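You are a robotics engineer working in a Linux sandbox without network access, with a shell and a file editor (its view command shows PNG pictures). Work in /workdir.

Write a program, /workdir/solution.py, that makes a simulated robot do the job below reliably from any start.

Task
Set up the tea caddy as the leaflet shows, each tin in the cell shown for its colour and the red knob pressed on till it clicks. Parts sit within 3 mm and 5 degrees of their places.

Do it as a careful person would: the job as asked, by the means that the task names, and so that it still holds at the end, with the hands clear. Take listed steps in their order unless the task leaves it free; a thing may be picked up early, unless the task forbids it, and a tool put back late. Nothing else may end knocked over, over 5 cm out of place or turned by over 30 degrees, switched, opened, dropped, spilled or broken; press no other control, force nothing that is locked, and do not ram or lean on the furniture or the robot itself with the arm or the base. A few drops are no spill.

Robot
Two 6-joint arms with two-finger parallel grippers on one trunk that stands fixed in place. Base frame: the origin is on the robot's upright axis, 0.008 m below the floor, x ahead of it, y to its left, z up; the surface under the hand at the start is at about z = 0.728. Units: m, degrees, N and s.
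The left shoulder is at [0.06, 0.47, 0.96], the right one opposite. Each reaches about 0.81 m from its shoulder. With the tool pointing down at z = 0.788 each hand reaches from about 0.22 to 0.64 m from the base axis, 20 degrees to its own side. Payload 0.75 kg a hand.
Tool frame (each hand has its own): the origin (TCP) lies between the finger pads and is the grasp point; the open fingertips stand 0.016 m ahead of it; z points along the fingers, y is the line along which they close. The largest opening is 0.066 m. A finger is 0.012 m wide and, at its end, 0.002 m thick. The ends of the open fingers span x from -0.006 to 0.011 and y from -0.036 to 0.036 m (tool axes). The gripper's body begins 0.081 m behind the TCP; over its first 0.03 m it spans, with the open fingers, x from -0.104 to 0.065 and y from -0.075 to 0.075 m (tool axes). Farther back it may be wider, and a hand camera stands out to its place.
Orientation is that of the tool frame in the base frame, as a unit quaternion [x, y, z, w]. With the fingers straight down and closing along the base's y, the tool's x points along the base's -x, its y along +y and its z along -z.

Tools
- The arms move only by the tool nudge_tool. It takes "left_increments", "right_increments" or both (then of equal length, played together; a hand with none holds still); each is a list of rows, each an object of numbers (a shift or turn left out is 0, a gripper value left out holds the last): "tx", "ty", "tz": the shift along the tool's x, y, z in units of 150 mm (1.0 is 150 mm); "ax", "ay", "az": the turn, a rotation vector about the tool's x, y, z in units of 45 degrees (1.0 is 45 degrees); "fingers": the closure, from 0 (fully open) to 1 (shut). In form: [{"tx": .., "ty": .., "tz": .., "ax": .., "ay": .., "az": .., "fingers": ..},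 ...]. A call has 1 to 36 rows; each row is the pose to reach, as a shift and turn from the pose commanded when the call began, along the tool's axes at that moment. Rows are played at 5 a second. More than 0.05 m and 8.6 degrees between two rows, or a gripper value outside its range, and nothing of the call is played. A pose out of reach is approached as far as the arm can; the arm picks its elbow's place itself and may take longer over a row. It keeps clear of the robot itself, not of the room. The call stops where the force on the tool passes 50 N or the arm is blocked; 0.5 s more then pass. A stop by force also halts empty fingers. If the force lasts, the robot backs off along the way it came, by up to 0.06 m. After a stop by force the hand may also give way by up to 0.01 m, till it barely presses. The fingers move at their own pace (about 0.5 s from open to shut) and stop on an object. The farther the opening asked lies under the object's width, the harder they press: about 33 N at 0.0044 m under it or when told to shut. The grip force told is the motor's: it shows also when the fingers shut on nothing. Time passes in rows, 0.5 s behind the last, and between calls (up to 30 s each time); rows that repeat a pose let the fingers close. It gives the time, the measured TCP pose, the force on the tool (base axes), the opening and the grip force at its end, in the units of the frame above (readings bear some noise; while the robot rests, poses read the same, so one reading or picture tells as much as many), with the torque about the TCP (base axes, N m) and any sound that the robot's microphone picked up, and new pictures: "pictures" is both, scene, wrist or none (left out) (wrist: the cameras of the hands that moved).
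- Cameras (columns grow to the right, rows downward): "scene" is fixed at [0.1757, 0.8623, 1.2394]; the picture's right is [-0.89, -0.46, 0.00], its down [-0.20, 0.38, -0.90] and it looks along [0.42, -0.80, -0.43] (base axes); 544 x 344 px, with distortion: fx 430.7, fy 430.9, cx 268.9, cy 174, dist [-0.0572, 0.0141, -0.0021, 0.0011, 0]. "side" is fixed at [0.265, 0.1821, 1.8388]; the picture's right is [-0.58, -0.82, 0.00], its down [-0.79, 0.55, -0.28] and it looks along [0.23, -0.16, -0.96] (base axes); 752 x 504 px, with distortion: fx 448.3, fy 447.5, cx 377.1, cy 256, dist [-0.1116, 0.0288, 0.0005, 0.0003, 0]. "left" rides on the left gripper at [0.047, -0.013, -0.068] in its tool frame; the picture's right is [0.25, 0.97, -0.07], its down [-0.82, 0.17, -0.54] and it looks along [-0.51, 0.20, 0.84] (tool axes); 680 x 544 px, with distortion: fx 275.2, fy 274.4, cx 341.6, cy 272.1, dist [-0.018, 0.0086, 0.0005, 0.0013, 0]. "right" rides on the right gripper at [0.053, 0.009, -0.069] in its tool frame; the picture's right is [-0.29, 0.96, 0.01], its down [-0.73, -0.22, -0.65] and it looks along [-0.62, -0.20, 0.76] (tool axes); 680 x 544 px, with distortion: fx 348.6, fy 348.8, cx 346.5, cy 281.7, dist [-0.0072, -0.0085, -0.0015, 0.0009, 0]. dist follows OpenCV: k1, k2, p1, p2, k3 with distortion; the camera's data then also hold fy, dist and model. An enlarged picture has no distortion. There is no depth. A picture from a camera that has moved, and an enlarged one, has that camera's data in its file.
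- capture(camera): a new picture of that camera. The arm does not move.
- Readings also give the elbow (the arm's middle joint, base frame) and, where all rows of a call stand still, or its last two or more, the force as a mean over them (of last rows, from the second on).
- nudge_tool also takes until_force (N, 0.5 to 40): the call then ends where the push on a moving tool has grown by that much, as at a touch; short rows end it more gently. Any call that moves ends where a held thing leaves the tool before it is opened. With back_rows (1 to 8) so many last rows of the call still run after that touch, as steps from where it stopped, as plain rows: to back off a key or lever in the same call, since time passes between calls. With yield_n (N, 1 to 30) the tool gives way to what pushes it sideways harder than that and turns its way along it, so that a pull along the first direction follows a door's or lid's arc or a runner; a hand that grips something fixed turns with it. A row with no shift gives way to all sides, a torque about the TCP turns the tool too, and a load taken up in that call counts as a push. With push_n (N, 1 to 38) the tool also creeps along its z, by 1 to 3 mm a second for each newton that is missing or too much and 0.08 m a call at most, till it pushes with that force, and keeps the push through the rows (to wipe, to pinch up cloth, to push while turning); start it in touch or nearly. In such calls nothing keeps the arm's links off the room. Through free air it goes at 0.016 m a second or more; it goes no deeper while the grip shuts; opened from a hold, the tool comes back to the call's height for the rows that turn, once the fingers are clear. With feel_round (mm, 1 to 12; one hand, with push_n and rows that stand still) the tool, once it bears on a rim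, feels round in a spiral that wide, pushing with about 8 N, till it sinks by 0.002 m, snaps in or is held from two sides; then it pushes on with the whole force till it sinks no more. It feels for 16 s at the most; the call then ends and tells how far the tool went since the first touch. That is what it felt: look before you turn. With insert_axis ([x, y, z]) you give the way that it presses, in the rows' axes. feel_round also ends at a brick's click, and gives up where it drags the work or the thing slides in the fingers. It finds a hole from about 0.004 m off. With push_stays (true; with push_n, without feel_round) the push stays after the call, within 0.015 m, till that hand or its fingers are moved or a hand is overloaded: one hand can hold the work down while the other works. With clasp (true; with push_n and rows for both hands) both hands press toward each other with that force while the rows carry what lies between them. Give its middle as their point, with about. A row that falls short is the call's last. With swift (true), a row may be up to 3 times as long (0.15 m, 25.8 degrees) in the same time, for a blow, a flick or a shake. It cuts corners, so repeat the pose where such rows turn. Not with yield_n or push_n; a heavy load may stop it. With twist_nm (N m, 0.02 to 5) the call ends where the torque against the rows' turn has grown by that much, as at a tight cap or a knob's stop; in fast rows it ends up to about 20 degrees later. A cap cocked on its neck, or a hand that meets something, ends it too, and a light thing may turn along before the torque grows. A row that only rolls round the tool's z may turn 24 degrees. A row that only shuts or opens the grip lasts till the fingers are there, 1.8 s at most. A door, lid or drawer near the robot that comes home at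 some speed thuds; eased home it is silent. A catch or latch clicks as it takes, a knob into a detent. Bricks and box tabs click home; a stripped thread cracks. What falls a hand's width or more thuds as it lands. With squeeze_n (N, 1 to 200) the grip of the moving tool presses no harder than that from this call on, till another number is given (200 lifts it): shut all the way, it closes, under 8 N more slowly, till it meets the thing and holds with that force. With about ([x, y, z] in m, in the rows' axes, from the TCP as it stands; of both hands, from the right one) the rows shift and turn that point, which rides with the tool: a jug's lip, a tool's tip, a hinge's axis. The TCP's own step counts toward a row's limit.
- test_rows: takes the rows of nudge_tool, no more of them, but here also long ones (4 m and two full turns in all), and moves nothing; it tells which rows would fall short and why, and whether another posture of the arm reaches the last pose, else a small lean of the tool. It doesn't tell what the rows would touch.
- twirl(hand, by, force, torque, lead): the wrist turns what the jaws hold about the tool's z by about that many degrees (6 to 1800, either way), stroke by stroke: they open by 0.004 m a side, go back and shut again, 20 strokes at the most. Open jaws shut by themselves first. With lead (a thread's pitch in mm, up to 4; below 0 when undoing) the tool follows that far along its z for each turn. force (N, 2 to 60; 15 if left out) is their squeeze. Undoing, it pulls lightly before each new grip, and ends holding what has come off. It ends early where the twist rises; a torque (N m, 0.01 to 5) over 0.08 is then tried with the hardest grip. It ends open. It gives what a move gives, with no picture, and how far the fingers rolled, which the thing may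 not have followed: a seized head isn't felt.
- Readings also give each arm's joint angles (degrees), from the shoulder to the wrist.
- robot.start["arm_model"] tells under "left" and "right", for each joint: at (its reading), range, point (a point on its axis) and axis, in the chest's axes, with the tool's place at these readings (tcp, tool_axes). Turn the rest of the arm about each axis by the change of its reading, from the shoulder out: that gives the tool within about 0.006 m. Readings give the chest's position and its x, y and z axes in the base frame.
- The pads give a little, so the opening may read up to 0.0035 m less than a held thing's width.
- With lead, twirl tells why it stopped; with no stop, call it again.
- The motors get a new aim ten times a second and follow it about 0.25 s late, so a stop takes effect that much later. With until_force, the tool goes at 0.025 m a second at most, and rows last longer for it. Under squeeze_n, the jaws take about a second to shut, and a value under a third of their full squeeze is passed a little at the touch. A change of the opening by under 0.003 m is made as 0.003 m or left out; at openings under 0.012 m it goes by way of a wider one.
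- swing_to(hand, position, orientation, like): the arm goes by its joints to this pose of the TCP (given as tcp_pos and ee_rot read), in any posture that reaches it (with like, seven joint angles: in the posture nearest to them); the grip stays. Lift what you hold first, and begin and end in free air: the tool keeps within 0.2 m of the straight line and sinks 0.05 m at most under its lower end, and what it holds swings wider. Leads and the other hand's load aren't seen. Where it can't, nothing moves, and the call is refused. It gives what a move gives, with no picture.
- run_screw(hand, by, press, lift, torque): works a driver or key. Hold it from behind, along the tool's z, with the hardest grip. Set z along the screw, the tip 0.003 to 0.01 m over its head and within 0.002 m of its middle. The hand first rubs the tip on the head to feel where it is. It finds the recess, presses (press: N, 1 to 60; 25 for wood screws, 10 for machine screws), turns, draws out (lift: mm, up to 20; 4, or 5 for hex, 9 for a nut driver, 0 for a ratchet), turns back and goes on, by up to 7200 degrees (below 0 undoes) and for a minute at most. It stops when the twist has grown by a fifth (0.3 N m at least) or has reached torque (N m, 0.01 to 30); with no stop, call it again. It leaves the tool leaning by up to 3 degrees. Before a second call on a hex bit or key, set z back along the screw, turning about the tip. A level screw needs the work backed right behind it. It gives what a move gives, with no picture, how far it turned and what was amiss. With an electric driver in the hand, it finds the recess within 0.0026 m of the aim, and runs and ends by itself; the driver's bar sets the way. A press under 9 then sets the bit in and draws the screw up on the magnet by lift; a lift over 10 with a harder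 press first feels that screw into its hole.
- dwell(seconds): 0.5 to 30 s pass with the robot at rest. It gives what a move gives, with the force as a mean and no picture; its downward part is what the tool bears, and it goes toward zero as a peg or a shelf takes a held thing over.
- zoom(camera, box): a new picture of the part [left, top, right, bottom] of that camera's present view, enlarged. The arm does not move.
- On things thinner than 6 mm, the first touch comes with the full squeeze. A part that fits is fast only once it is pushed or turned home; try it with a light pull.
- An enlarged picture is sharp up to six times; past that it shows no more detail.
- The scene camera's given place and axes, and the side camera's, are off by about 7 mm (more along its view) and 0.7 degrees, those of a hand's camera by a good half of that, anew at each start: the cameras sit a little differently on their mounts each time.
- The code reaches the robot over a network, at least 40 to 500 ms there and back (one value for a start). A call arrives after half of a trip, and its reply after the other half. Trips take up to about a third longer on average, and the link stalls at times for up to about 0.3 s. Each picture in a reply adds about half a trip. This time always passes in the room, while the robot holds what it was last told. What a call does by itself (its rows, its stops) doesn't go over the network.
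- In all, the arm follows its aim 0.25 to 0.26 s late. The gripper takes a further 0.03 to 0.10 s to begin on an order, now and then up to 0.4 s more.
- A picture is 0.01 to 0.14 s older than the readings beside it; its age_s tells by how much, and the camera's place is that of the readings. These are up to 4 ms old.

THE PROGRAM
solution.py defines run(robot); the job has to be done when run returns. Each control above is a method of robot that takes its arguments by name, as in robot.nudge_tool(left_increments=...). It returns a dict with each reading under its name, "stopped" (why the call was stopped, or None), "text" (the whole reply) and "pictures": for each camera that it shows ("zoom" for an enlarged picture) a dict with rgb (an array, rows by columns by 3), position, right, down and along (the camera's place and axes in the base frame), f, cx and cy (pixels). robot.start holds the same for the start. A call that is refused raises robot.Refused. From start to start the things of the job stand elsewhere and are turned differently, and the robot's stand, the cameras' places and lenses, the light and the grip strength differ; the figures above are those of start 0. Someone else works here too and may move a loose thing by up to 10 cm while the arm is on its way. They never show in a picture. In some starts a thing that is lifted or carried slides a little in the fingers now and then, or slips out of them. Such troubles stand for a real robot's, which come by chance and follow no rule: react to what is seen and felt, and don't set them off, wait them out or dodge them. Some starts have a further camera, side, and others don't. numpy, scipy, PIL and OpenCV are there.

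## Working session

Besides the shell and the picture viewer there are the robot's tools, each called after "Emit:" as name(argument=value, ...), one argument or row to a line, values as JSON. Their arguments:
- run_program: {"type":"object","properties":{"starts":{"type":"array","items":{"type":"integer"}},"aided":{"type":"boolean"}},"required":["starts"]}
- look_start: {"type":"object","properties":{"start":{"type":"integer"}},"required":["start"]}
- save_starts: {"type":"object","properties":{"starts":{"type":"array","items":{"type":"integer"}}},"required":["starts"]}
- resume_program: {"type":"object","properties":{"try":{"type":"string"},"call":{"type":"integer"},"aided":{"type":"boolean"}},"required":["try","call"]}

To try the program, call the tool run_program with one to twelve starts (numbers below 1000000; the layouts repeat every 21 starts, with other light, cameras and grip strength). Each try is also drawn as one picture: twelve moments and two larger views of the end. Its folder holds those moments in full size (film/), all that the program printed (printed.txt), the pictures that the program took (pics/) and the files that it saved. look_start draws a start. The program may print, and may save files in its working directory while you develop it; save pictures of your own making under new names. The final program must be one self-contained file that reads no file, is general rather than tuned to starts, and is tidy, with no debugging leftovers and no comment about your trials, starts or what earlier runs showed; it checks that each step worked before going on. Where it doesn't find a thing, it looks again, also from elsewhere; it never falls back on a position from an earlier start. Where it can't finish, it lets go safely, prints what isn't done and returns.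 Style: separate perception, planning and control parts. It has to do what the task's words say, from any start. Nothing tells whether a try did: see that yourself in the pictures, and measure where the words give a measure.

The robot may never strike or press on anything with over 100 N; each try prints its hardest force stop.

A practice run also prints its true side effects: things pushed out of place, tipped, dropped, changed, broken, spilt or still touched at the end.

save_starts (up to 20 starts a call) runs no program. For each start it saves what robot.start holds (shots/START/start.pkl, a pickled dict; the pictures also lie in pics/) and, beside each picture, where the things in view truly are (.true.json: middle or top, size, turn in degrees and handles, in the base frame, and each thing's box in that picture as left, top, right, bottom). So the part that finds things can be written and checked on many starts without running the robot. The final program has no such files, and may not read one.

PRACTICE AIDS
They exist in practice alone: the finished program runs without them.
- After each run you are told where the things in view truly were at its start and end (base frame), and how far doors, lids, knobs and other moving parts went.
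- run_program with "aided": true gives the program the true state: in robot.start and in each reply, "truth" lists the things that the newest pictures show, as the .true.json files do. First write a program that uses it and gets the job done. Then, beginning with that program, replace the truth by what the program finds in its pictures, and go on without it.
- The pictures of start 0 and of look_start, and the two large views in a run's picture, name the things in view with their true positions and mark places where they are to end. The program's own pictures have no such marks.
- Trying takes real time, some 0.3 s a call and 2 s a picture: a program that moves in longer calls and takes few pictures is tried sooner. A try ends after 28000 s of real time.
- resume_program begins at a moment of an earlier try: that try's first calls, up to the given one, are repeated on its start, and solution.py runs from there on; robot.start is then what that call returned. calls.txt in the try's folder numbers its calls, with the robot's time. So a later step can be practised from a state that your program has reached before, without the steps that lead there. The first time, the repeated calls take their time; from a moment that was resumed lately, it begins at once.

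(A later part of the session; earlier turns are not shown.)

```bash
cd /workdir && cat src/a_geometry.py src/b_shapes.py src/c_parts.py
```

```text
import contextlib
import itertools
import os
from functools import cache, partial

os.environ.setdefault("OPENBLAS_NUM_THREADS", "1")

import cv2
import numpy as np
from scipy.ndimage import gaussian_filter
from scipy.optimize import least_squares, linear_sum_assignment
from scipy.spatial import ConvexHull
from scipy.spatial.transform import Rotation

cv2.setNumThreads(1)

MM = 0.001
DEG = np.pi / 180
TABLE_GUESS = 0.725   # only where the search begins; the height is measured
X, Y, Z = np.eye(3)


class Trouble(Exception):
    """A step could not be done or could not be confirmed."""


# =============================================================================
# Geometry
# =============================================================================

def norm(v):
    return float(np.linalg.norm(v))


def unit(v):
    return v / (np.linalg.norm(v, axis=-1, keepdims=True) + 1e-12)


def turn(rotvec):
    return cv2.Rodrigues(np.asarray(rotvec, float))[0]


def rotvec(R):
    return Rotation.from_matrix(R).as_rotvec()


def pose(R=np.eye(3), p=(0, 0, 0)):
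    T = np.eye(4)
    T[:3, :3], T[:3, 3] = R, p
    return T


def shift(p):
    return pose(p=p)


def inverse(T):
    return pose(T[:3, :3].T, -T[:3, :3].T @ T[:3, 3])


def apply(T, points):
    return np.asarray(points) @ T[:3, :3].T + T[:3, 3]


def twist(xi):
    """The pose for a shift xi[:3] and a turn xi[3:]."""
    return pose(turn(xi[3:]), xi[:3])


def difference(A, B):
    """Shift and turn that lead from A to B, in A's axes."""
    D = inverse(A) @ B
    return np.r_[D[:3, 3], rotvec(D[:3, :3])]


def between(A, B, share):
    return A @ twist(share * difference(A, B))


def steps_between(A, B, step):
    """Poses on the straight way from A to B, at most a step and four degrees apart."""
    way = difference(A, B)
    count = int(max(norm(way[:3]) / step, norm(way[3:]) / (4 * DEG))) + 1
    return [between(A, B, k / count) for k in range(1, count + 1)]


def yaw_of(T):
    return float(np.arctan2(T[1, 0], T[0, 0]))


def wrap(angle):
    return (angle + np.pi) % (2 * np.pi) - np.pi


class Frame:
    """A pose that rides on a parent frame, or stands in the base frame."""

    def __init__(self, local, parent=None):
        self.local, self.parent = local, parent

    @property
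    def T(self):
        return self.local if self.parent is None else self.parent.T @ self.local

    @property
    def p(self):
        return self.T[:3, 3]

    def put(self, T, parent=None):
        self.parent = parent
        self.local = T if parent is None else inverse(parent.T) @ T

    def rides_on(self, other):
        return self is other or (self.parent is not None and self.parent.rides_on(other))


# =============================================================================
# Shapes of the parts (mm, at nominal size; the common scale is measured)
# =============================================================================

# Colours as log(R/G), log(G/B).
CHROMA = {
    "table": (-0.10, 0.02), "grey": (0.0, 0.0), "oak": (0.40, 0.62), "birch": (0.16, 0.32), "blue": (0.0, -1.30),
    "red": (1.25, 0.15), "orange": (0.72, 0.95), "yellow": (0.17, 1.45), "green": (-0.75, 0.80),
    "teal": (-1.05, -0.05), "purple": (0.62, -1.0), "white": (0.02, 0.03), "black": (0.0, -0.05),
}
DARK_COLOURS = ("grey", "black")
TIN_COLOURS = ("red", "orange", "yellow", "green", "teal", "purple", "white", "black")


def hull_planes(points):
    return np.unique(np.round(ConvexHull(points).equations, 7), axis=0)


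def corners(lo, hi):
    return np.array(list(itertools.product(*zip(lo, hi))), float)


def skin_points(vertices, spacing=12 * MM):
    """Points along the edges and face diagonals of a convex solid, with its corners."""
    pairs = {tuple(sorted(pair)) for face in ConvexHull(vertices).simplices for pair in itertools.combinations(face, 2)}
    points = np.vstack([np.linspace(vertices[a], vertices[b], int(2 * norm(vertices[a] - vertices[b]) / spacing) + 2)
                        for a, b in pairs])
    points = points[np.argsort(-np.linalg.norm((points - vertices.mean(0)) / np.ptp(vertices, axis=0), axis=1))]
    return np.vstack([vertices, points[np.unique(points // spacing, axis=0, return_index=True)[1]]])


class Shape:
    """Convex solids for occlusion and clearance, and edge samples for fitting.

    An edge sample is a point, the edge's direction there and a direction out of the material.
    """

    def __init__(self, solids, lines=()):
        self.solids = [np.asarray(s, float) * MM for s in solids]
        planes = [hull_planes(s) for s in self.solids]
        most = max(map(len, planes))
        self.planes = np.array([np.resize(p, (most, 4)) for p in planes], np.float32).transpose(1, 0, 2)
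        self.vertices = np.vstack(self.solids)
        self.centre = (self.vertices.min(0) + self.vertices.max(0)) / 2
        self.radius = np.linalg.norm(self.vertices - self.centre, axis=1).max()
        self.skin = np.vstack([skin_points(s) for s in self.solids])
        first, samples = self.solids[0], []
        for a, b in lines:
            faces = planes[0][np.abs(planes[0] @ np.r_[(first[a] + first[b]) / 2, 1]) < 1e-6]
            samples += [(p, unit(first[b] - first[a]), unit(faces[:, :3].sum(0)))
                        for p in np.linspace(first[a], first[b], int(norm(first[b] - first[a]) / MM) + 2)[1:-1]]
        self.edges, self.paint = np.reshape(samples, (-1, 3, 3)), np.zeros((0, 3, 3))

    def edge_samples(self, eye):
        return self.edges

    def distance(self, points):
        """A lower bound of each point's distance from the shape; below 0 inside."""
        return (self.planes[..., :3] @ points.T.astype(np.float32) + self.planes[..., 3:]).max(0).min(0)

    def hit(self, eye, rays):
        """How far along each ray the shape is first met (inf if never)."""
        slope = self.planes[..., :3] @ rays.T.astype(np.float32)
        slope[slope == 0] = 1e-12
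        t = -(self.planes[..., :3] @ eye.astype(np.float32) + self.planes[..., 3])[..., None] / slope
        enter = np.where(slope < 0, t, 0).max(0)
        leave = np.where(slope > 0, t, np.inf).min(0)
        return np.where(enter < leave, enter, np.inf).min(0)


class Blocks(Shape):
    """A union of boxes, each given as (x0, x1, y0, y1, z0, z1)."""

    def __init__(self, boxes, spacing=3.0):
        boxes = [(np.minimum(b[0::2], b[1::2]), np.maximum(b[0::2], b[1::2])) for b in boxes]
        super().__init__([corners(lo, hi) for lo, hi in boxes])
        samples = []
        for (lo, hi), a, su, sv in itertools.product(boxes, range(3), (-1, 1), (-1, 1)):
            along, u, v = np.eye(3)[a], su * np.eye(3)[a - 1], sv * np.eye(3)[a - 2]
            half = (hi - lo) / 2
            count = max(1, int((2 * half[a] - 3) / spacing))
            steps = (np.arange(count) - (count - 1) / 2) * spacing
            points = ((lo + hi) / 2 + half * (u + v) + np.outer(steps, along)) * MM
            free = np.all([self.distance(points + 0.1 * MM * d) > 0 for d in (u + v, u - v, v - u)], axis=0)
            samples += [(p, along, unit(u + v)) for p in points[free]]
        self.edges = np.array(samples)

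    def add_hole(self, centre, radius):
        """Add the rim of a hole that runs along x."""
        angle = np.linspace(0, 2 * np.pi, 24, endpoint=False)[:, None]
        radial = np.cos(angle) * Y + np.sin(angle) * Z
        rim = (np.asarray(centre) + radius * radial) * MM
        face = X if self.distance(rim[:1] + 0.1 * MM * X)[0] > 0 else -X
        self.edges = np.vstack([self.edges, np.stack([rim, np.cross(X, radial), unit(face - radial)], 1)])


class Turned(Shape):
    """A body of revolution about z; each section is a convex profile of (radius, z) points."""

    def __init__(self, sections, spacing=3.0):
        angle = np.linspace(0, 2 * np.pi, 16, endpoint=False)
        super().__init__([[(r * np.cos(a), r * np.sin(a), z) for r, z in s for a in angle] for s in sections])
        self.sections, self.spacing = [np.array(s) * MM for s in sections], spacing * MM

    def add_band(self, radius, low, high):
        """Add the two borders of a bright band."""
        angle = np.linspace(0, 2 * np.pi, 48, endpoint=False)[:, None]
        radial = np.cos(angle) * X + np.sin(angle) * Y
        self.paint = np.vstack([np.stack([(radius * radial + z * Z) * MM, np.cross(Z, radial), 0 * radial + toward], 1)
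                                for z, toward in ((low, Z), (high, -Z))])

    def add_bore(self, radius):
        """Add the rim of a bore in the underside."""
        angle = np.linspace(0, 2 * np.pi, 24, endpoint=False)[:, None]
        radial = np.cos(angle) * X + np.sin(angle) * Y
        self.edges = np.stack([radius * MM * radial, np.cross(Z, radial), unit(-Z - radial)], 1)

    def edge_samples(self, eye):
        samples = [self.edges]
        for profile in self.sections:
            steps = np.diff(np.vstack([(0, profile[0, 1]), profile, (0, profile[-1, 1])]), axis=0)
            normals = unit(np.c_[steps[:, 1], -steps[:, 0]])
            for k, (r, z) in enumerate(profile):
                angle = np.linspace(0, 2 * np.pi, int(2 * np.pi * r / self.spacing) + 6, endpoint=False)[:, None]
                radial = np.cos(angle) * X + np.sin(angle) * Y
                points = r * radial + z * Z
                below, above = (n[0] * radial + n[1] * Z for n in normals[k:k + 2])
                seen = (((eye - points) * below).sum(1) > 0) | (((eye - points) * above).sum(1) > 0)
                samples.append(np.stack([points, np.cross(Z, radial), unit(below + above)], 1)[seen])
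            for (r, z0), (r1, z1) in zip(profile, profile[1:]):
                if r == r1 and norm(eye[:2]) > 1.02 * r:
                    for side in (-1, 1):
                        out = turn(Z * (np.arctan2(eye[1], eye[0]) + side * np.arccos(r / norm(eye[:2])))) @ X
                        heights = np.arange(z0 + self.spacing / 2, z1, self.spacing)
                        samples.append(np.reshape([(r * out + z * Z, Z, out) for z in heights], (-1, 3, 3)))
        return np.vstack(samples)


class Body(Frame):
    def __init__(self, name, shape, colour, local, scale=1.0, parent=None):
        super().__init__(local, parent)
        self.name, self.shape, self.colour, self.scale = name, shape, colour, scale
        self.lost = False

    @property
    def upright(self):
        return self.T[2, 2] > 0.9

    @property
    def middle(self):
        return self.outside(self.shape.centre)

    def flipped(self, T):
        """The pose T with the body turned upside down about its middle."""
        middle = shift(self.shape.centre * self.scale)
        return T @ middle @ pose(turn(X * np.pi)) @ inverse(middle)

    def copy_at(self, local, parent=None):
        return Body(self.name, self.shape, self.colour, local, self.scale, parent)

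    def at(self, x, y, z):
        """The point with these nominal coordinates (mm), in the base frame."""
        return apply(self.T, np.array([x, y, z]) * MM * self.scale)

    def outside(self, points):
        return apply(self.T, np.asarray(points) * self.scale)

    def inside(self, points):
        return apply(inverse(self.T), points) / self.scale

    def distance(self, points):
        return self.shape.distance(self.inside(points)) * self.scale


# The caddy's x runs to the robot's right and its y to the back. Plates stand on their x axis.
LENGTH, WIDTH, RIM, FLOOR, POST, POST_TOP, HOLE = 137.9, 72.8, 55.0, 7.8, 10.0, 156.8, 135.1
PITCH, POCKET, POCKET_FLOOR = 65.0, 76.0, 30.0
PLATE, DIVIDER_HEIGHT, CARD_HEIGHT, SLOT_PITCH, SLOT_FLOOR = 5.0, 44.0, 115.0, 40.0, 8.0
TIN_RADIUS, TIN_HEIGHT = 23.8, 85.0
ROD_LENGTH, ROD_RADIUS, ROD_HEAD, ROD_STUB, ROD_AXIS = 329.0, 8.0, 20.0, 12.0, 25.0
KNOB_RADIUS, KNOB_HEIGHT = 14.0, 21.8


def caddy_shape(wall=5.9, liner=10.2, groove=3.25):
    boxes = [(-LENGTH, LENGTH, -WIDTH, WIDTH, 0, FLOOR), (-58, 58, 79.2, 84.7, POCKET_FLOOR, RIM),
             (-58, 58, WIDTH, 84.7, POCKET_FLOOR - 5, POCKET_FLOOR)]
    ribs = [-LENGTH + wall - groove, -PITCH, 0, PITCH, LENGTH - wall + groove]
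    for s in (-1, 1):
        boxes += [(-LENGTH, LENGTH, s * (WIDTH - wall), s * WIDTH, FLOOR, RIM),
                  (s * (LENGTH - wall), s * LENGTH, wall - WIDTH, WIDTH - wall, FLOOR, RIM),
                  (s * LENGTH, s * (LENGTH + POST), -21.9, 21.9, 0, POST_TOP),
                  (s * 51, s * 58, WIDTH, 79.2, POCKET_FLOOR, RIM)]
        boxes += [(a + groove, b - groove, s * (WIDTH - liner), s * (WIDTH - wall), FLOOR, RIM)
                  for a, b in zip(ribs, ribs[1:])]
        boxes += [(s * (LENGTH - liner), s * (LENGTH - wall), t * groove, t * (WIDTH - liner), FLOOR, RIM)
                  for t in (-1, 1)]
    shape = Blocks(boxes)
    for x in (-LENGTH - POST, -LENGTH, LENGTH, LENGTH + POST):
        shape.add_hole((x, 0, HOLE), 8.6)
    return shape


def plate_shape(length, height, notches=(), notch_z=(0, 0)):
    t, ends = PLATE / 2, [-length / 2 - 3, *notches, length / 2 + 3]
    whole = (notch_z[1], height) if notch_z[0] == 0 else (0, notch_z[0])
    teeth = [(a + 3, b - 3, -t, t, *notch_z) for a, b in zip(ends, ends[1:]) if notches]
    return Blocks([(-length / 2, length / 2, -t, t, *whole)] + teeth)


CADDY = caddy_shape()
SHORT = plate_shape(131.5, DIVIDER_HEIGHT, [0], (22, DIVIDER_HEIGHT))
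LONG = plate_shape(261.5, DIVIDER_HEIGHT, [-PITCH, 0, PITCH], (0, 22))
CARD = plate_shape(100, CARD_HEIGHT)
RACK = Blocks([(s * 29, s * 41, max(y + 3, -100), min(y + 37, 100), SLOT_FLOOR, 28) for s in (-1, 1) for y in range(-120, 81, 40)]
              + [(s * 29, s * 41, -100, 100, 0, SLOT_FLOOR) for s in (-1, 1)]
              + [(-29, 29, s * 88.5, s * 100, 0, SLOT_FLOOR) for s in (-1, 1)])
REST = Blocks([(s * 85, s * 97, -18, 18, 0, 16) for s in (-1, 1)] + [(-85, 85, -6, 6, 0, 5)]
              + [(s * 85, s * 97, t * 9, t * 18, 16, 24) for s in (-1, 1) for t in (-1, 1)])
TIN = Turned([[(TIN_RADIUS, 2.5), (TIN_RADIUS, TIN_HEIGHT - 1.5), (TIN_RADIUS - 1.5, TIN_HEIGHT)]])
TIN.add_band(TIN_RADIUS + 0.2, 65.7, 67.5)
ROD = Turned([[(10, 0), (14, 4), (14, ROD_HEAD)],
              [(ROD_RADIUS, ROD_HEAD), (ROD_RADIUS, ROD_LENGTH - ROD_STUB - 3), (6, ROD_LENGTH - ROD_STUB)],
              [(5.5, ROD_LENGTH - ROD_STUB), (5.5, ROD_LENGTH - 1.5), (4.2, ROD_LENGTH)]])
KNOB = Turned([[(KNOB_RADIUS, 0), (KNOB_RADIUS, KNOB_HEIGHT - 4), (10, KNOB_HEIGHT)]], spacing=2.0)
KNOB.add_bore(6)

# The gripper in tool axes; a finger's y counts outward from its pad.
PINCH = np.array([3.3, 0, 14]) * MM
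FINGER_END = np.array([(-1.8, 0.2, 16.2), (8.4, 0.2, 16.2), (8.4, 1.9, 16.2), (-1.8, 1.9, 16.2),
                       (-14, 3.3, -24), (20.7, 3.3, -24), (17, 18.4, -24), (-10.4, 18.4, -24)])
FINGER_ROOT = np.array([(-22, 5, -44), (27, 5, -44), (24, 26, -44), (-18, 26, -44),
                        (-20, 5, -75), (25, 5, -75), (23, 26, -75), (-16, 26, -75)])
FINGERS = [Shape([FINGER_END * (1, s, 1), np.vstack([FINGER_END[4:], FINGER_ROOT]) * (1, s, 1)],
                 lines=[(0, 1), (1, 2), (2, 3), (3, 0), (0, 4), (1, 5), (2, 6), (3, 7)]) for s in (-1, 1)]
LINKS = [Blocks([(-32, 32, -45, 45, 0, 330)], 50), Blocks([(-25, 25, -45, 45, 0, 315)], 50)]
OPENING = 66 * MM
TRUNK = Blocks([(-100, 175, -600, 600, 700, 845), (-100, 60, -70, 70, 835, 1600)]
               + [(-40, 150, s * 380, s * 560, 835, 1000) for s in (-1, 1)], 500)


def palm_shape(lens):
    x, y, z = lens / MM
    return Blocks([(-24, 30, -75, 75, -99, -75), (-28, 28, -30, 30, -215, -99), (-108, -28, -23, 23, -140, -98),
                   (30, x + 20, y - 15, y + 15, z - 22, z + 6)], 500)
```

```bash
cd /workdir && cat src/d_kinematics.py src/d_world.py src/e_vision.py
```

```text
# =============================================================================
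# The arms as the program knows them
# =============================================================================

UPPER_ARM, FOREARM, HAND, CRANK = 0.30585, 0.3, 0.1997, 0.196
REACH = 0.596
MOVING_JOINTS = [0, 1, 3, 4, 5, 6]


class Chain:
    """One arm's kinematics, with the errors of its readings and the mount of its camera."""

    def __init__(self, name, start):
        model = start["arm_model"][name]
        self.name, self.side = name, 1 if name == "left" else -1
        self.shoulder = np.add(start["chest position"], model["point"][1])
        self.signs = np.where([1, 0, 0, 1, 0, 1], np.sign(model["axis"][0][2]), 1)
        self.limits = np.array(model["range"])[MOVING_JOINTS] * DEG
        self.limits[4, 0] = 12 * DEG   # a straight wrist would make the forearm spin
        self.offsets, self.sag = np.zeros(6), np.zeros(6)
        self.mount = inverse(self.forward(self.read(start))) @ camera_pose(start["pictures"][name])
        self.palm = palm_shape(self.mount[:3, 3])

    def frames(self, q):
        """The poses of upper arm, forearm and tool."""
        waist = turn(Z * q[0])
        upper = pose(waist @ turn(Y * (q[1] + CRANK)), self.shoulder)
        fore = pose(waist @ turn(Y * (q[1] + q[2])), apply(upper, Z * UPPER_ARM))
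        R = fore[:3, :3] @ turn(Z * q[3]) @ turn(Y * q[4]) @ turn(Z * q[5])
        return upper, fore, pose(R, apply(fore, Z * FOREARM) + HAND * R[:, 2])

    def forward(self, q):
        return self.frames(q)[2]

    def jacobian(self, q, point=(0, 0, 0)):
        """Shift of a point of the tool, and the tool's turn, per turn of each joint."""
        upper, fore, tool = self.frames(q)
        axes = np.array([Z, upper[:3, 1], fore[:3, 1], fore[:3, 2], fore[:3, :3] @ turn(Z * q[3]) @ Y, tool[:3, 2]])
        pivots = np.array([self.shoulder] * 2 + [fore[:3, 3]] * 2 + [apply(fore, Z * FOREARM)] * 2)
        return np.vstack([np.cross(axes, apply(tool, point) - pivots).T, axes.T])

    def wrist(self, T):
        return T[:3, 3] - HAND * T[:3, 2] - self.shoulder

    def solve(self, T):
        w = self.wrist(T)
        bend = np.arccos(np.clip((w @ w - UPPER_ARM ** 2 - FOREARM ** 2) / (2 * UPPER_ARM * FOREARM), -1, 1))
        lean = np.arctan2(norm(w[:2]), w[2]) - np.arctan2(FOREARM * np.sin(bend), UPPER_ARM + FOREARM * np.cos(bend))
        waist = np.arctan2(w[1], w[0])
        M = (turn(Z * waist) @ turn(Y * (lean + bend))).T @ T[:3, :3]
        return np.array([waist, lean - CRANK, bend + CRANK, np.arctan2(M[1, 2], M[0, 2]),
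                         np.arccos(np.clip(M[2, 2], -1, 1)), np.arctan2(M[2, 1], -M[2, 0])])

    def read(self, reply):
        """The joint readings, sharpened by the finer reading of the tool's pose."""
        q = np.array(reply[self.name + "_joint angles"])[MOVING_JOINTS] * self.signs * DEG
        T = self.forward(q)
        gap = np.r_[reply[self.name + "_tcp_pos"] - T[:3, 3],
                    rotvec(Rotation.from_quat(reply[self.name + "_ee_rot"]).as_matrix() @ T[:3, :3].T)]
        J, weights = self.jacobian(q), np.repeat([200.0, 1.0], 3)
        return q + np.linalg.solve(J.T * weights @ J + np.eye(6), J.T @ (weights * gap))

    def levers(self, q):
        """The lever of the hand's weight about each joint."""
        return -self.jacobian(q, (-0.01, 0, -0.1))[2]

    def error(self, q):
        return self.offsets + self.sag * self.levers(q)

    def readings_for(self, T):
        """The joint readings at which the tool truly stands at T."""
        q = self.solve(T)
        return q - self.error(q - self.offsets)

    def strain(self, T):
        """0 for an easy posture, 1 where the arm's range ends."""
        reach = norm(self.wrist(T))
        if reach > REACH:
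            return 1 + (reach - REACH) / 0.03
        q = self.solve(T) - self.offsets
        room = np.minimum(q - self.limits[:, 0], self.limits[:, 1] - q).min()
        return max(0, 1 + (reach - REACH) / 0.03, 1 - (room - 3 * DEG) / (12 * DEG), 1 + (0.2 - reach) / 0.04)


class Limb:
    """The bodies of an arm at one moment. trim is what a picture has added to the tool's pose."""

    def __init__(self, chain, q, width):
        self.chain, self.q, self.width, self.trim = chain, q, width, pose()
        self.tool = Body("hand", chain.palm, "grey", pose())
        self.camera = Frame(chain.mount, self.tool)
        self.fingers = [Body("finger", shape, "grey", pose(), parent=self.tool) for shape in FINGERS]
        self.links = [Body("arm", shape, "grey", pose()) for shape in LINKS]
        self.bodies = [self.tool, *self.fingers, *self.links]
        self.outer = [self.tool, *self.fingers, self.links[1]]
        self.place()

    def place(self):
        self.links[0].local, self.links[1].local, tool = self.chain.frames(self.q + self.chain.error(self.q))
        self.tool.local, self.camera.local = tool @ self.trim, self.chain.mount
        for finger, side in zip(self.fingers, (-1, 1)):
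            finger.local = shift(side * self.width / 2 * Y)


class World:
    """What is known of the things on the table. They count as lost until they have been found."""

    def __init__(self):
        self.things, self.table, self.scale = [], TABLE_GUESS, 1.0
        self.trunk = Body("trunk", TRUNK, "grey", pose())
        self.caddy, self.rack = self._add("caddy", CADDY, "oak"), self._add("rack", RACK, "grey")
        self.shorts = [self._add("short divider", SHORT, "birch") for _ in range(3)]
        self.long, self.card = self._add("long divider", LONG, "birch"), self._add("card", CARD, "blue")
        self.plates = [*self.shorts, self.long, self.card]
        for plate in self.plates:
            plate.parent = self.rack
        self.rod, self.rest = self._add("rod", ROD, "oak"), self._add("rod's rest", REST, "grey")
        self.tins = {colour: self._add(colour + " tin", TIN, colour) for colour in TIN_COLOURS}
        self.knob = self._add("knob", KNOB, "red")

    def _add(self, name, shape, colour):
        self.things.append(Body(name, shape, colour, pose(turn(-Z * np.pi / 2))))
        self.things[-1].lost = True
        return self.things[-1]

    def measure(self):
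        """The caddy tells the table's height and the size of all parts."""
        self.table, self.scale = self.caddy.p[2], self.caddy.scale
        for body in self.things:
            body.scale = self.scale

    @property
    def known(self):
        return [body for body in self.things if not body.lost]

    @property
    def missing(self):
        return [body for body in self.things if body.lost]

    @property
    def small(self):
        """The tins and the knob, as far as they are loose on the table."""
        return [body for body in self.known if body.shape in (TIN, KNOB) and body.parent is None]

    @property
    def floor(self):
        """The hands stay above this height: over everything while something isn't found."""
        return self.table + (0.19 if self.missing else 0)

    def group(self, body):
        return [b for b in self.things if b.rides_on(body)]

    def lose(self, body):
        body.put(body.T)
        for b in self.group(body):
            b.lost = True

    def seat(self, x, y, z=FLOOR, yaw=0):
        return pose(turn(Z * yaw * DEG), np.array([x, y, z]) * MM * self.scale)

    def seats(self, shape):
        """The places in the caddy for parts of this shape; the cells back row first and from left to right."""
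        return {SHORT: [self.seat(x, 0, yaw=90) for x in (PITCH, 0, -PITCH)], LONG: [self.seat(0, 0)],
                CARD: [self.seat(0, POCKET, POCKET_FLOOR)],
                TIN: [self.seat((k % 4 - 1.5) * PITCH, (0.5 - k // 4) * PITCH) for k in range(8)]}.get(shape, [])

    @property
    def slots(self):
        return [self.seat(0, k * SLOT_PITCH, SLOT_FLOOR) for k in range(-2, 3)]

    @property
    def rod_to_go(self):
        """How far the rod is from home (nominal mm) once it lies in the first post's hole; else None."""
        hole = self.rod.inside(self.caddy.at(LENGTH + POST, 0, HOLE)) / MM
        return hole[2] - ROD_HEAD if norm(hole[:2]) < 6 and hole[2] < ROD_LENGTH else None

    def vacancies(self, body):
        """The body's last pose, and those of the free seats and slots into which it may have fallen."""
        poses = [self.caddy.T @ seat for seat in self.seats(body.shape) if not self.caddy.lost]
        poses += [self.rack.T @ slot for slot in self.slots if body in self.plates and not self.rack.lost]
        return [body.T] + [T for T in poses if not any(b.distance(apply(T, [(0.02, 0, 0.03)]))[0] < MM for b in self.known)]

    def carrier_of(self, body):
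        """The caddy, the rack or the rod, if the body is in it or on it."""
        if body is self.knob and not self.rod.lost and norm(body.middle - self.rod.at(0, 0, ROD_LENGTH)) < 12 * MM:
            return self.rod
        if body is self.rod and self.rod_to_go is not None:
            return self.caddy
        for carrier in (self.caddy, self.rack) if body.shape not in (CADDY, RACK, REST) else ():
            if not carrier.lost and np.all(np.abs(carrier.inside(body.middle)[:2]) < carrier.shape.vertices.max(0)[:2]):
                return carrier
        return None


# =============================================================================
# Perception: pictures, and fitting the shapes' edges to them
# =============================================================================

GLOSS = {TIN: 0.15, RACK: 0.4}   # what an edge of the wrong colours still counts on these shapes


def camera_pose(picture):
    u, _, v = np.linalg.svd(np.array([picture["right"], picture["down"], picture["along"]]).T)
    return pose(u @ v, picture["position"])


def chroma(rgb):
    log = np.log(np.asarray(rgb, np.float32) + 6)
    return log[..., :2] - log[..., 1:]


class View:
    """A picture, its lens and the frame of the camera that took it."""

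    def __init__(self, picture, camera, masks=()):
        self.rgb, self.camera, self.masks = np.ascontiguousarray(picture["rgb"]), camera, list(masks)
        self.focal = np.array([picture["f"], picture.get("fy", picture["f"])])
        self.middle = np.array([picture["cx"], picture["cy"]]) - 0.5
        self.dist = np.array(picture.get("dist", np.zeros(5)), float)
        self.size = np.array(self.rgb.shape[1::-1])

    def project(self, points):
        """Pixels of base-frame points; far outside the picture for points that the lens can't see."""
        q = apply(inverse(self.camera.T), points)
        x, y = np.moveaxis(q[..., :2] / np.maximum(q[..., 2:], 1e-4), -1, 0)
        k1, k2, p1, p2, k3 = self.dist
        r = x * x + y * y
        bent = r < 4
        gain = 1 + bent * r * (k1 + r * (k2 + r * k3))
        return np.stack([x * gain + bent * (2 * p1 * x * y + p2 * (r + 2 * x * x)),
                         y * gain + bent * (p1 * (r + 2 * y * y) + 2 * p2 * x * y)], -1) * self.focal + self.middle

    def rays(self, pixels):
        flat = ((np.asarray(pixels, float) - self.middle) / self.focal).reshape(-1, 1, 2)
        flat = cv2.undistortPoints(flat, np.eye(3), self.dist)[:, 0]
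        return unit(np.c_[flat, np.ones(len(flat))]) @ self.camera.T[:3, :3].T

    def holds(self, pixels, margin=3):
        return np.all((pixels > margin) & (pixels < self.size - 1 - margin), axis=-1)

    def colours(self, pixels):
        """The picture's colours at an array of pixels with two leading axes."""
        return cv2.remap(self.rgb, pixels.astype(np.float32), None, cv2.INTER_LINEAR, borderMode=cv2.BORDER_REPLICATE)


def first_hits(eye, points, bodies):
    """For rays from eye through points: share of the way to the first body met, and that body's index."""
    nearest, index = np.full(len(points), np.inf), np.full(len(points), -1)
    directions = unit(points - eye)
    for k, body in enumerate(bodies):
        to_centre = body.middle - eye
        near = np.flatnonzero(to_centre @ to_centre - np.maximum(directions @ to_centre, 0) ** 2
                              < (body.shape.radius * body.scale) ** 2)
        if len(near):
            local_eye = body.inside(eye)
            t = body.shape.hit(local_eye, body.inside(points[near]) - local_eye)
            closer = t < nearest[near]
            nearest[near[closer]], index[near[closer]] = t[closer], k
    return nearest, index


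def over_table(points):
    return (np.abs(points[..., :2] - (0.56, 0)) < (0.39, 0.72)).all(-1)


def meets_table(eye, rays):
    """Which rays end on the table top, and not somewhere in the room."""
    return over_table(eye + rays * (eye[2] - TABLE_GUESS) / np.maximum(-rays[:, 2:], 1e-6))


class Edges:
    """The edge samples of one body that one view should show, and the colour step expected at each."""

    def __init__(self, view, body, scene):
        self.view, self.body = view, body
        eye, R = view.camera.p, body.T[:3, :3]
        samples = np.vstack([body.shape.paint, body.shape.edge_samples(body.inside(eye))])
        points, out = body.outside(samples[:, 0]), samples[:, 2] @ R.T
        pixels = view.project(points)
        across = np.linalg.norm(np.cross(samples[:, 1] @ R.T, unit(points - eye)), axis=1)
        keep = np.flatnonzero(view.holds(pixels, 4) & (across > 0.3))
        travelled = np.cumsum(np.minimum(np.linalg.norm(np.diff(pixels[keep], axis=0, prepend=0), axis=1), 7)) // 7
        keep = keep[np.diff(travelled, prepend=-1) > 0]
        scene = list(scene) + view.masks
        keep = keep[first_hits(eye, points[keep] + 0.2 * MM * out[keep], scene)[0] > 1]
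        samples, points, out = samples[keep], points[keep], out[keep]
        aside = unit(np.cross(samples[:, 1] @ R.T, points - eye))
        aside *= np.where((aside * out).sum(1) < 0, -1, 1)[:, None]
        pixel = np.linalg.norm(points - eye, axis=1, keepdims=True) / view.focal[0]
        behind = first_hits(eye, points + 2.5 * pixel * aside, scene)[1]
        behind[keep < len(body.shape.paint)] = -2
        palette = [b.colour for b in scene] + ["white", "table"]
        self.step = np.array(CHROMA[body.colour]) - np.array([CHROMA[colour] for colour in palette])[behind]
        self.darker = (body.colour in DARK_COLOURS) - np.isin(palette, DARK_COLOURS).astype(int)[behind]
        self.outline = (np.linalg.norm(self.step, axis=1) > 0.1) | (self.darker != 0) | (body.shape is RACK)
        unforeseen = np.array([b.shape is TRUNK for b in scene] + [False, True])[behind] & ~meets_table(eye, points - eye)
        self.leniency = np.where(unforeseen, 0.5, GLOSS.get(body.shape, 0))
        if body.shape is TIN and R[2, 2] > 0.7:   # its side mirrors the table, so only its lid counts as outline
            self.outline &= samples[:, 0, 2] > (TIN_HEIGHT - 2) * MM
        self.proof = self.outline & ~unforeseen
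        self.local, self.along, self.aside = samples[:, 0], samples[:, 1], aside @ R
        telltale = (behind == -2) | (body.shape is KNOB) & (np.linalg.norm(self.local[:, :2], axis=1) < 11 * MM)
        self.weight = np.where(telltale, 4, 1)   # band and bore tell which end is up

    def __len__(self):
        return len(self.local)

    def place(self):
        """Project the samples; `pull` is how a point's movement shifts its edge in the picture."""
        view, R = self.view, self.body.T[:3, :3]
        self.points = self.body.outside(self.local)
        self.pixels = view.project(self.points)
        slopes = np.stack([view.project(self.points + 1e-5 * d) - self.pixels for d in np.eye(3)], -1) / 1e-5
        self.tangent = unit(np.einsum("nij,nj->ni", slopes, self.along @ R.T))
        self.normal = self.tangent[:, ::-1] * (1, -1)
        self.pull = np.einsum("ni,nij->nj", self.normal, slopes)
        flip = np.where((self.pull * (self.aside @ R.T)).sum(1) < 0, -1, 1)[:, None]
        self.normal, self.pull = self.normal * flip, self.pull * flip

    def candidates(self, reach, count=5):
        """Offsets (px along the normal) and weights of the likeliest picture edges near each sample."""
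        offsets = np.arange(-reach - 3, reach + 4)
        line = self.pixels[:, None] + offsets[:, None] * self.normal[:, None]
        profile = np.mean([self.view.colours(line + a * self.tangent[:, None]) for a in (-3, -1.5, 0, 1.5, 3)],
                          axis=0, dtype=np.float32)
        change = profile[:, 4:-2] - profile[:, 2:-4]
        light = change.mean(2)
        slope = np.sqrt(light ** 2 + 2 * ((change - light[..., None]) ** 2).sum(2))
        inner, outer = (profile[:, :-6] + profile[:, 1:-5]) / 2, (profile[:, 6:] + profile[:, 5:-1]) / 2
        contrast = slope / ((inner + outer).mean(2) / 2 + 25)
        expected = self.step[:, None]
        size = np.linalg.norm(expected, axis=2)
        found = chroma(inner) - chroma(outer)
        share = np.clip((found * expected).sum(2) / (size ** 2 + 1e-6), 0.7, 1.2)
        misfit = np.linalg.norm(found - share[..., None] * expected, axis=2) / (0.16 + 0.12 * size)
        rise = self.darker[:, None] * np.log((outer.max(2) + 6) / (inner.max(2) + 6))
        likeness = np.exp(-misfit ** 2 / 2) * np.where(self.darker[:, None] == 0, 1, np.clip(rise / 0.4, 0, 1))
        weight = contrast ** 2 / (contrast ** 2 + 0.1 ** 2) * np.maximum(likeness, self.leniency[:, None])
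        before, after = np.roll(slope, 1, 1), np.roll(slope, -1, 1)
        weight *= (slope >= before) & (slope > after) & self.view.holds(line[:, 3:-3])
        weight[:, [0, -1]] = 0
        where = offsets[3:-3] + np.clip((before - after) / (2 * np.minimum(before + after - 2 * slope, -1e-6)), -1, 1)
        best = np.argsort(-weight, axis=1)[:, :count]
        return np.take_along_axis(where, best, 1), np.take_along_axis(weight, best, 1)


class Fit:
    """Moves the loose frames until the bodies' edges lie on the edges in the views.

    sights are pairs of a view and a body. loose maps a frame to how far it may be off: six spreads (shift, turn, in its own axes)
    or a matrix whose columns are independent twists.
    """

    def __init__(self, sights, scene, loose, rounds=(1.0, 0.35, 0.08)):
        self.frames = list(loose)
        self.spreads = [np.diag(s) if np.ndim(s) == 1 else s for s in loose.values()]
        self.starts = [f.local.copy() for f in self.frames]
        self.cuts = np.cumsum([0] + [s.shape[1] for s in self.spreads])
        self.state = np.zeros(self.cuts[-1])
        self.covariance = np.eye(len(self.state))
        self.edges = []
        for width in rounds:
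            self.edges = [e for e in (Edges(v, b, scene) for v, b in sights) if len(e)]
            if self.edges:
                self._settle(width)

    def _jacobian(self, edges):
        columns = []
        for frame, spread in zip(self.frames, self.spreads):
            sign = int(edges.body.rides_on(frame)) - int(edges.view.camera.rides_on(frame))
            T = frame.T
            moment = np.cross(edges.points - T[:3, 3], edges.pull)
            columns.append(sign * np.c_[edges.pull @ T[:3, :3], moment @ T[:3, :3]] @ spread)
        return np.hstack(columns)

    def _settle(self, width):
        """Softly assign picture edges to samples, ever more narrowly, and solve for the state."""
        parts = []
        for edges in self.edges:
            edges.place()
            J = self._jacobian(edges)
            blur = np.clip(width * np.linalg.norm(J, axis=1), 1.2, 30)
            parts.append((J, blur, *edges.candidates(int(2.2 * np.percentile(blur, 80)) + 2), edges.outline))
        J, blur, offsets, weights, outline = (np.concatenate(p) for p in zip(*parts))
        start = self.state.copy()
        for narrowing in np.geomspace(1, 0.2, 10):
            sigma = np.maximum(blur * narrowing, 0.8)
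            gaps = offsets - (J @ (self.state - start))[:, None]
            belief = weights * np.exp(-0.5 * (gaps / sigma[:, None]) ** 2)
            total = belief.sum(1)
            aim = (belief * offsets).sum(1) / (total + 1e-9)
            trust = total / (total + 0.15) * np.where(outline, 1, 0.6 / sigma) / (2.5 + 0.5 * sigma ** 2)
            information = J.T @ (J * trust[:, None]) + np.eye(len(start))
            self.state = np.linalg.solve(information, J.T @ (trust * (aim + J @ start)))
        self.covariance = np.linalg.inv(information)
        gaps = offsets - (J @ (self.state - start))[:, None]
        matched = ((np.abs(gaps) < 1.6) & (weights > 0.08)).any(1)
        evidence = np.log1p((weights * np.exp(-gaps ** 2 / 2)).sum(1) / 0.15)
        ends = np.cumsum([len(e) for e in self.edges])[:-1]
        for edges, found, weight in zip(self.edges, np.split(matched, ends), np.split(evidence, ends)):
            edges.matched, edges.evidence = found, weight
        self._write(self.state)

    def _write(self, state):
        for k, frame in enumerate(self.frames):
            frame.local = self.starts[k] @ twist(self.spreads[k] @ state[self.cuts[k]:self.cuts[k + 1]])

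    def undo(self):
        self._write(0 * self.state)

    def redo(self):
        self._write(self.state)

    def evidence(self):
        """How well the samples lie on edges, on average."""
        return sum(e.evidence @ e.weight for e in self.edges) / (15 + sum(e.weight.sum() for e in self.edges))

    def support(self, body=None, inner=False):
        """How many outline samples (or inner ones too) found their edge, and their share in the direction where it is least."""
        edges = [e for e in self.edges if body is None or e.body.rides_on(body)]
        pulls = unit(np.vstack([e.pull[e.proof | inner] for e in edges] + [np.zeros((0, 3))]))
        found = pulls[np.concatenate([e.matched[e.proof | inner] for e in edges] + [np.zeros(0, bool)])]
        shares = np.linalg.solve(pulls.T @ pulls + 3 * np.eye(3), found.T @ found + 2.4 * np.eye(3))
        return len(found), float(np.linalg.eigvals(shares).real.min())

    def confidence(self, body):
        """The body's support, by all of its edges where too little of its outline shows."""
        count, share = self.support(body, sum(e.proof.sum() for e in self.edges if e.body.rides_on(body)) < 16)
        return share * (count >= 8)


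def spread_about(body, T, spread):
    """The body's twists for spreads that are given about another pose."""
    A = inverse(body.T) @ T
    R = A[:3, :3]
    return np.block([[R, np.cross(A[:3, 3], R.T).T], [0 * R, R]]) * spread
```

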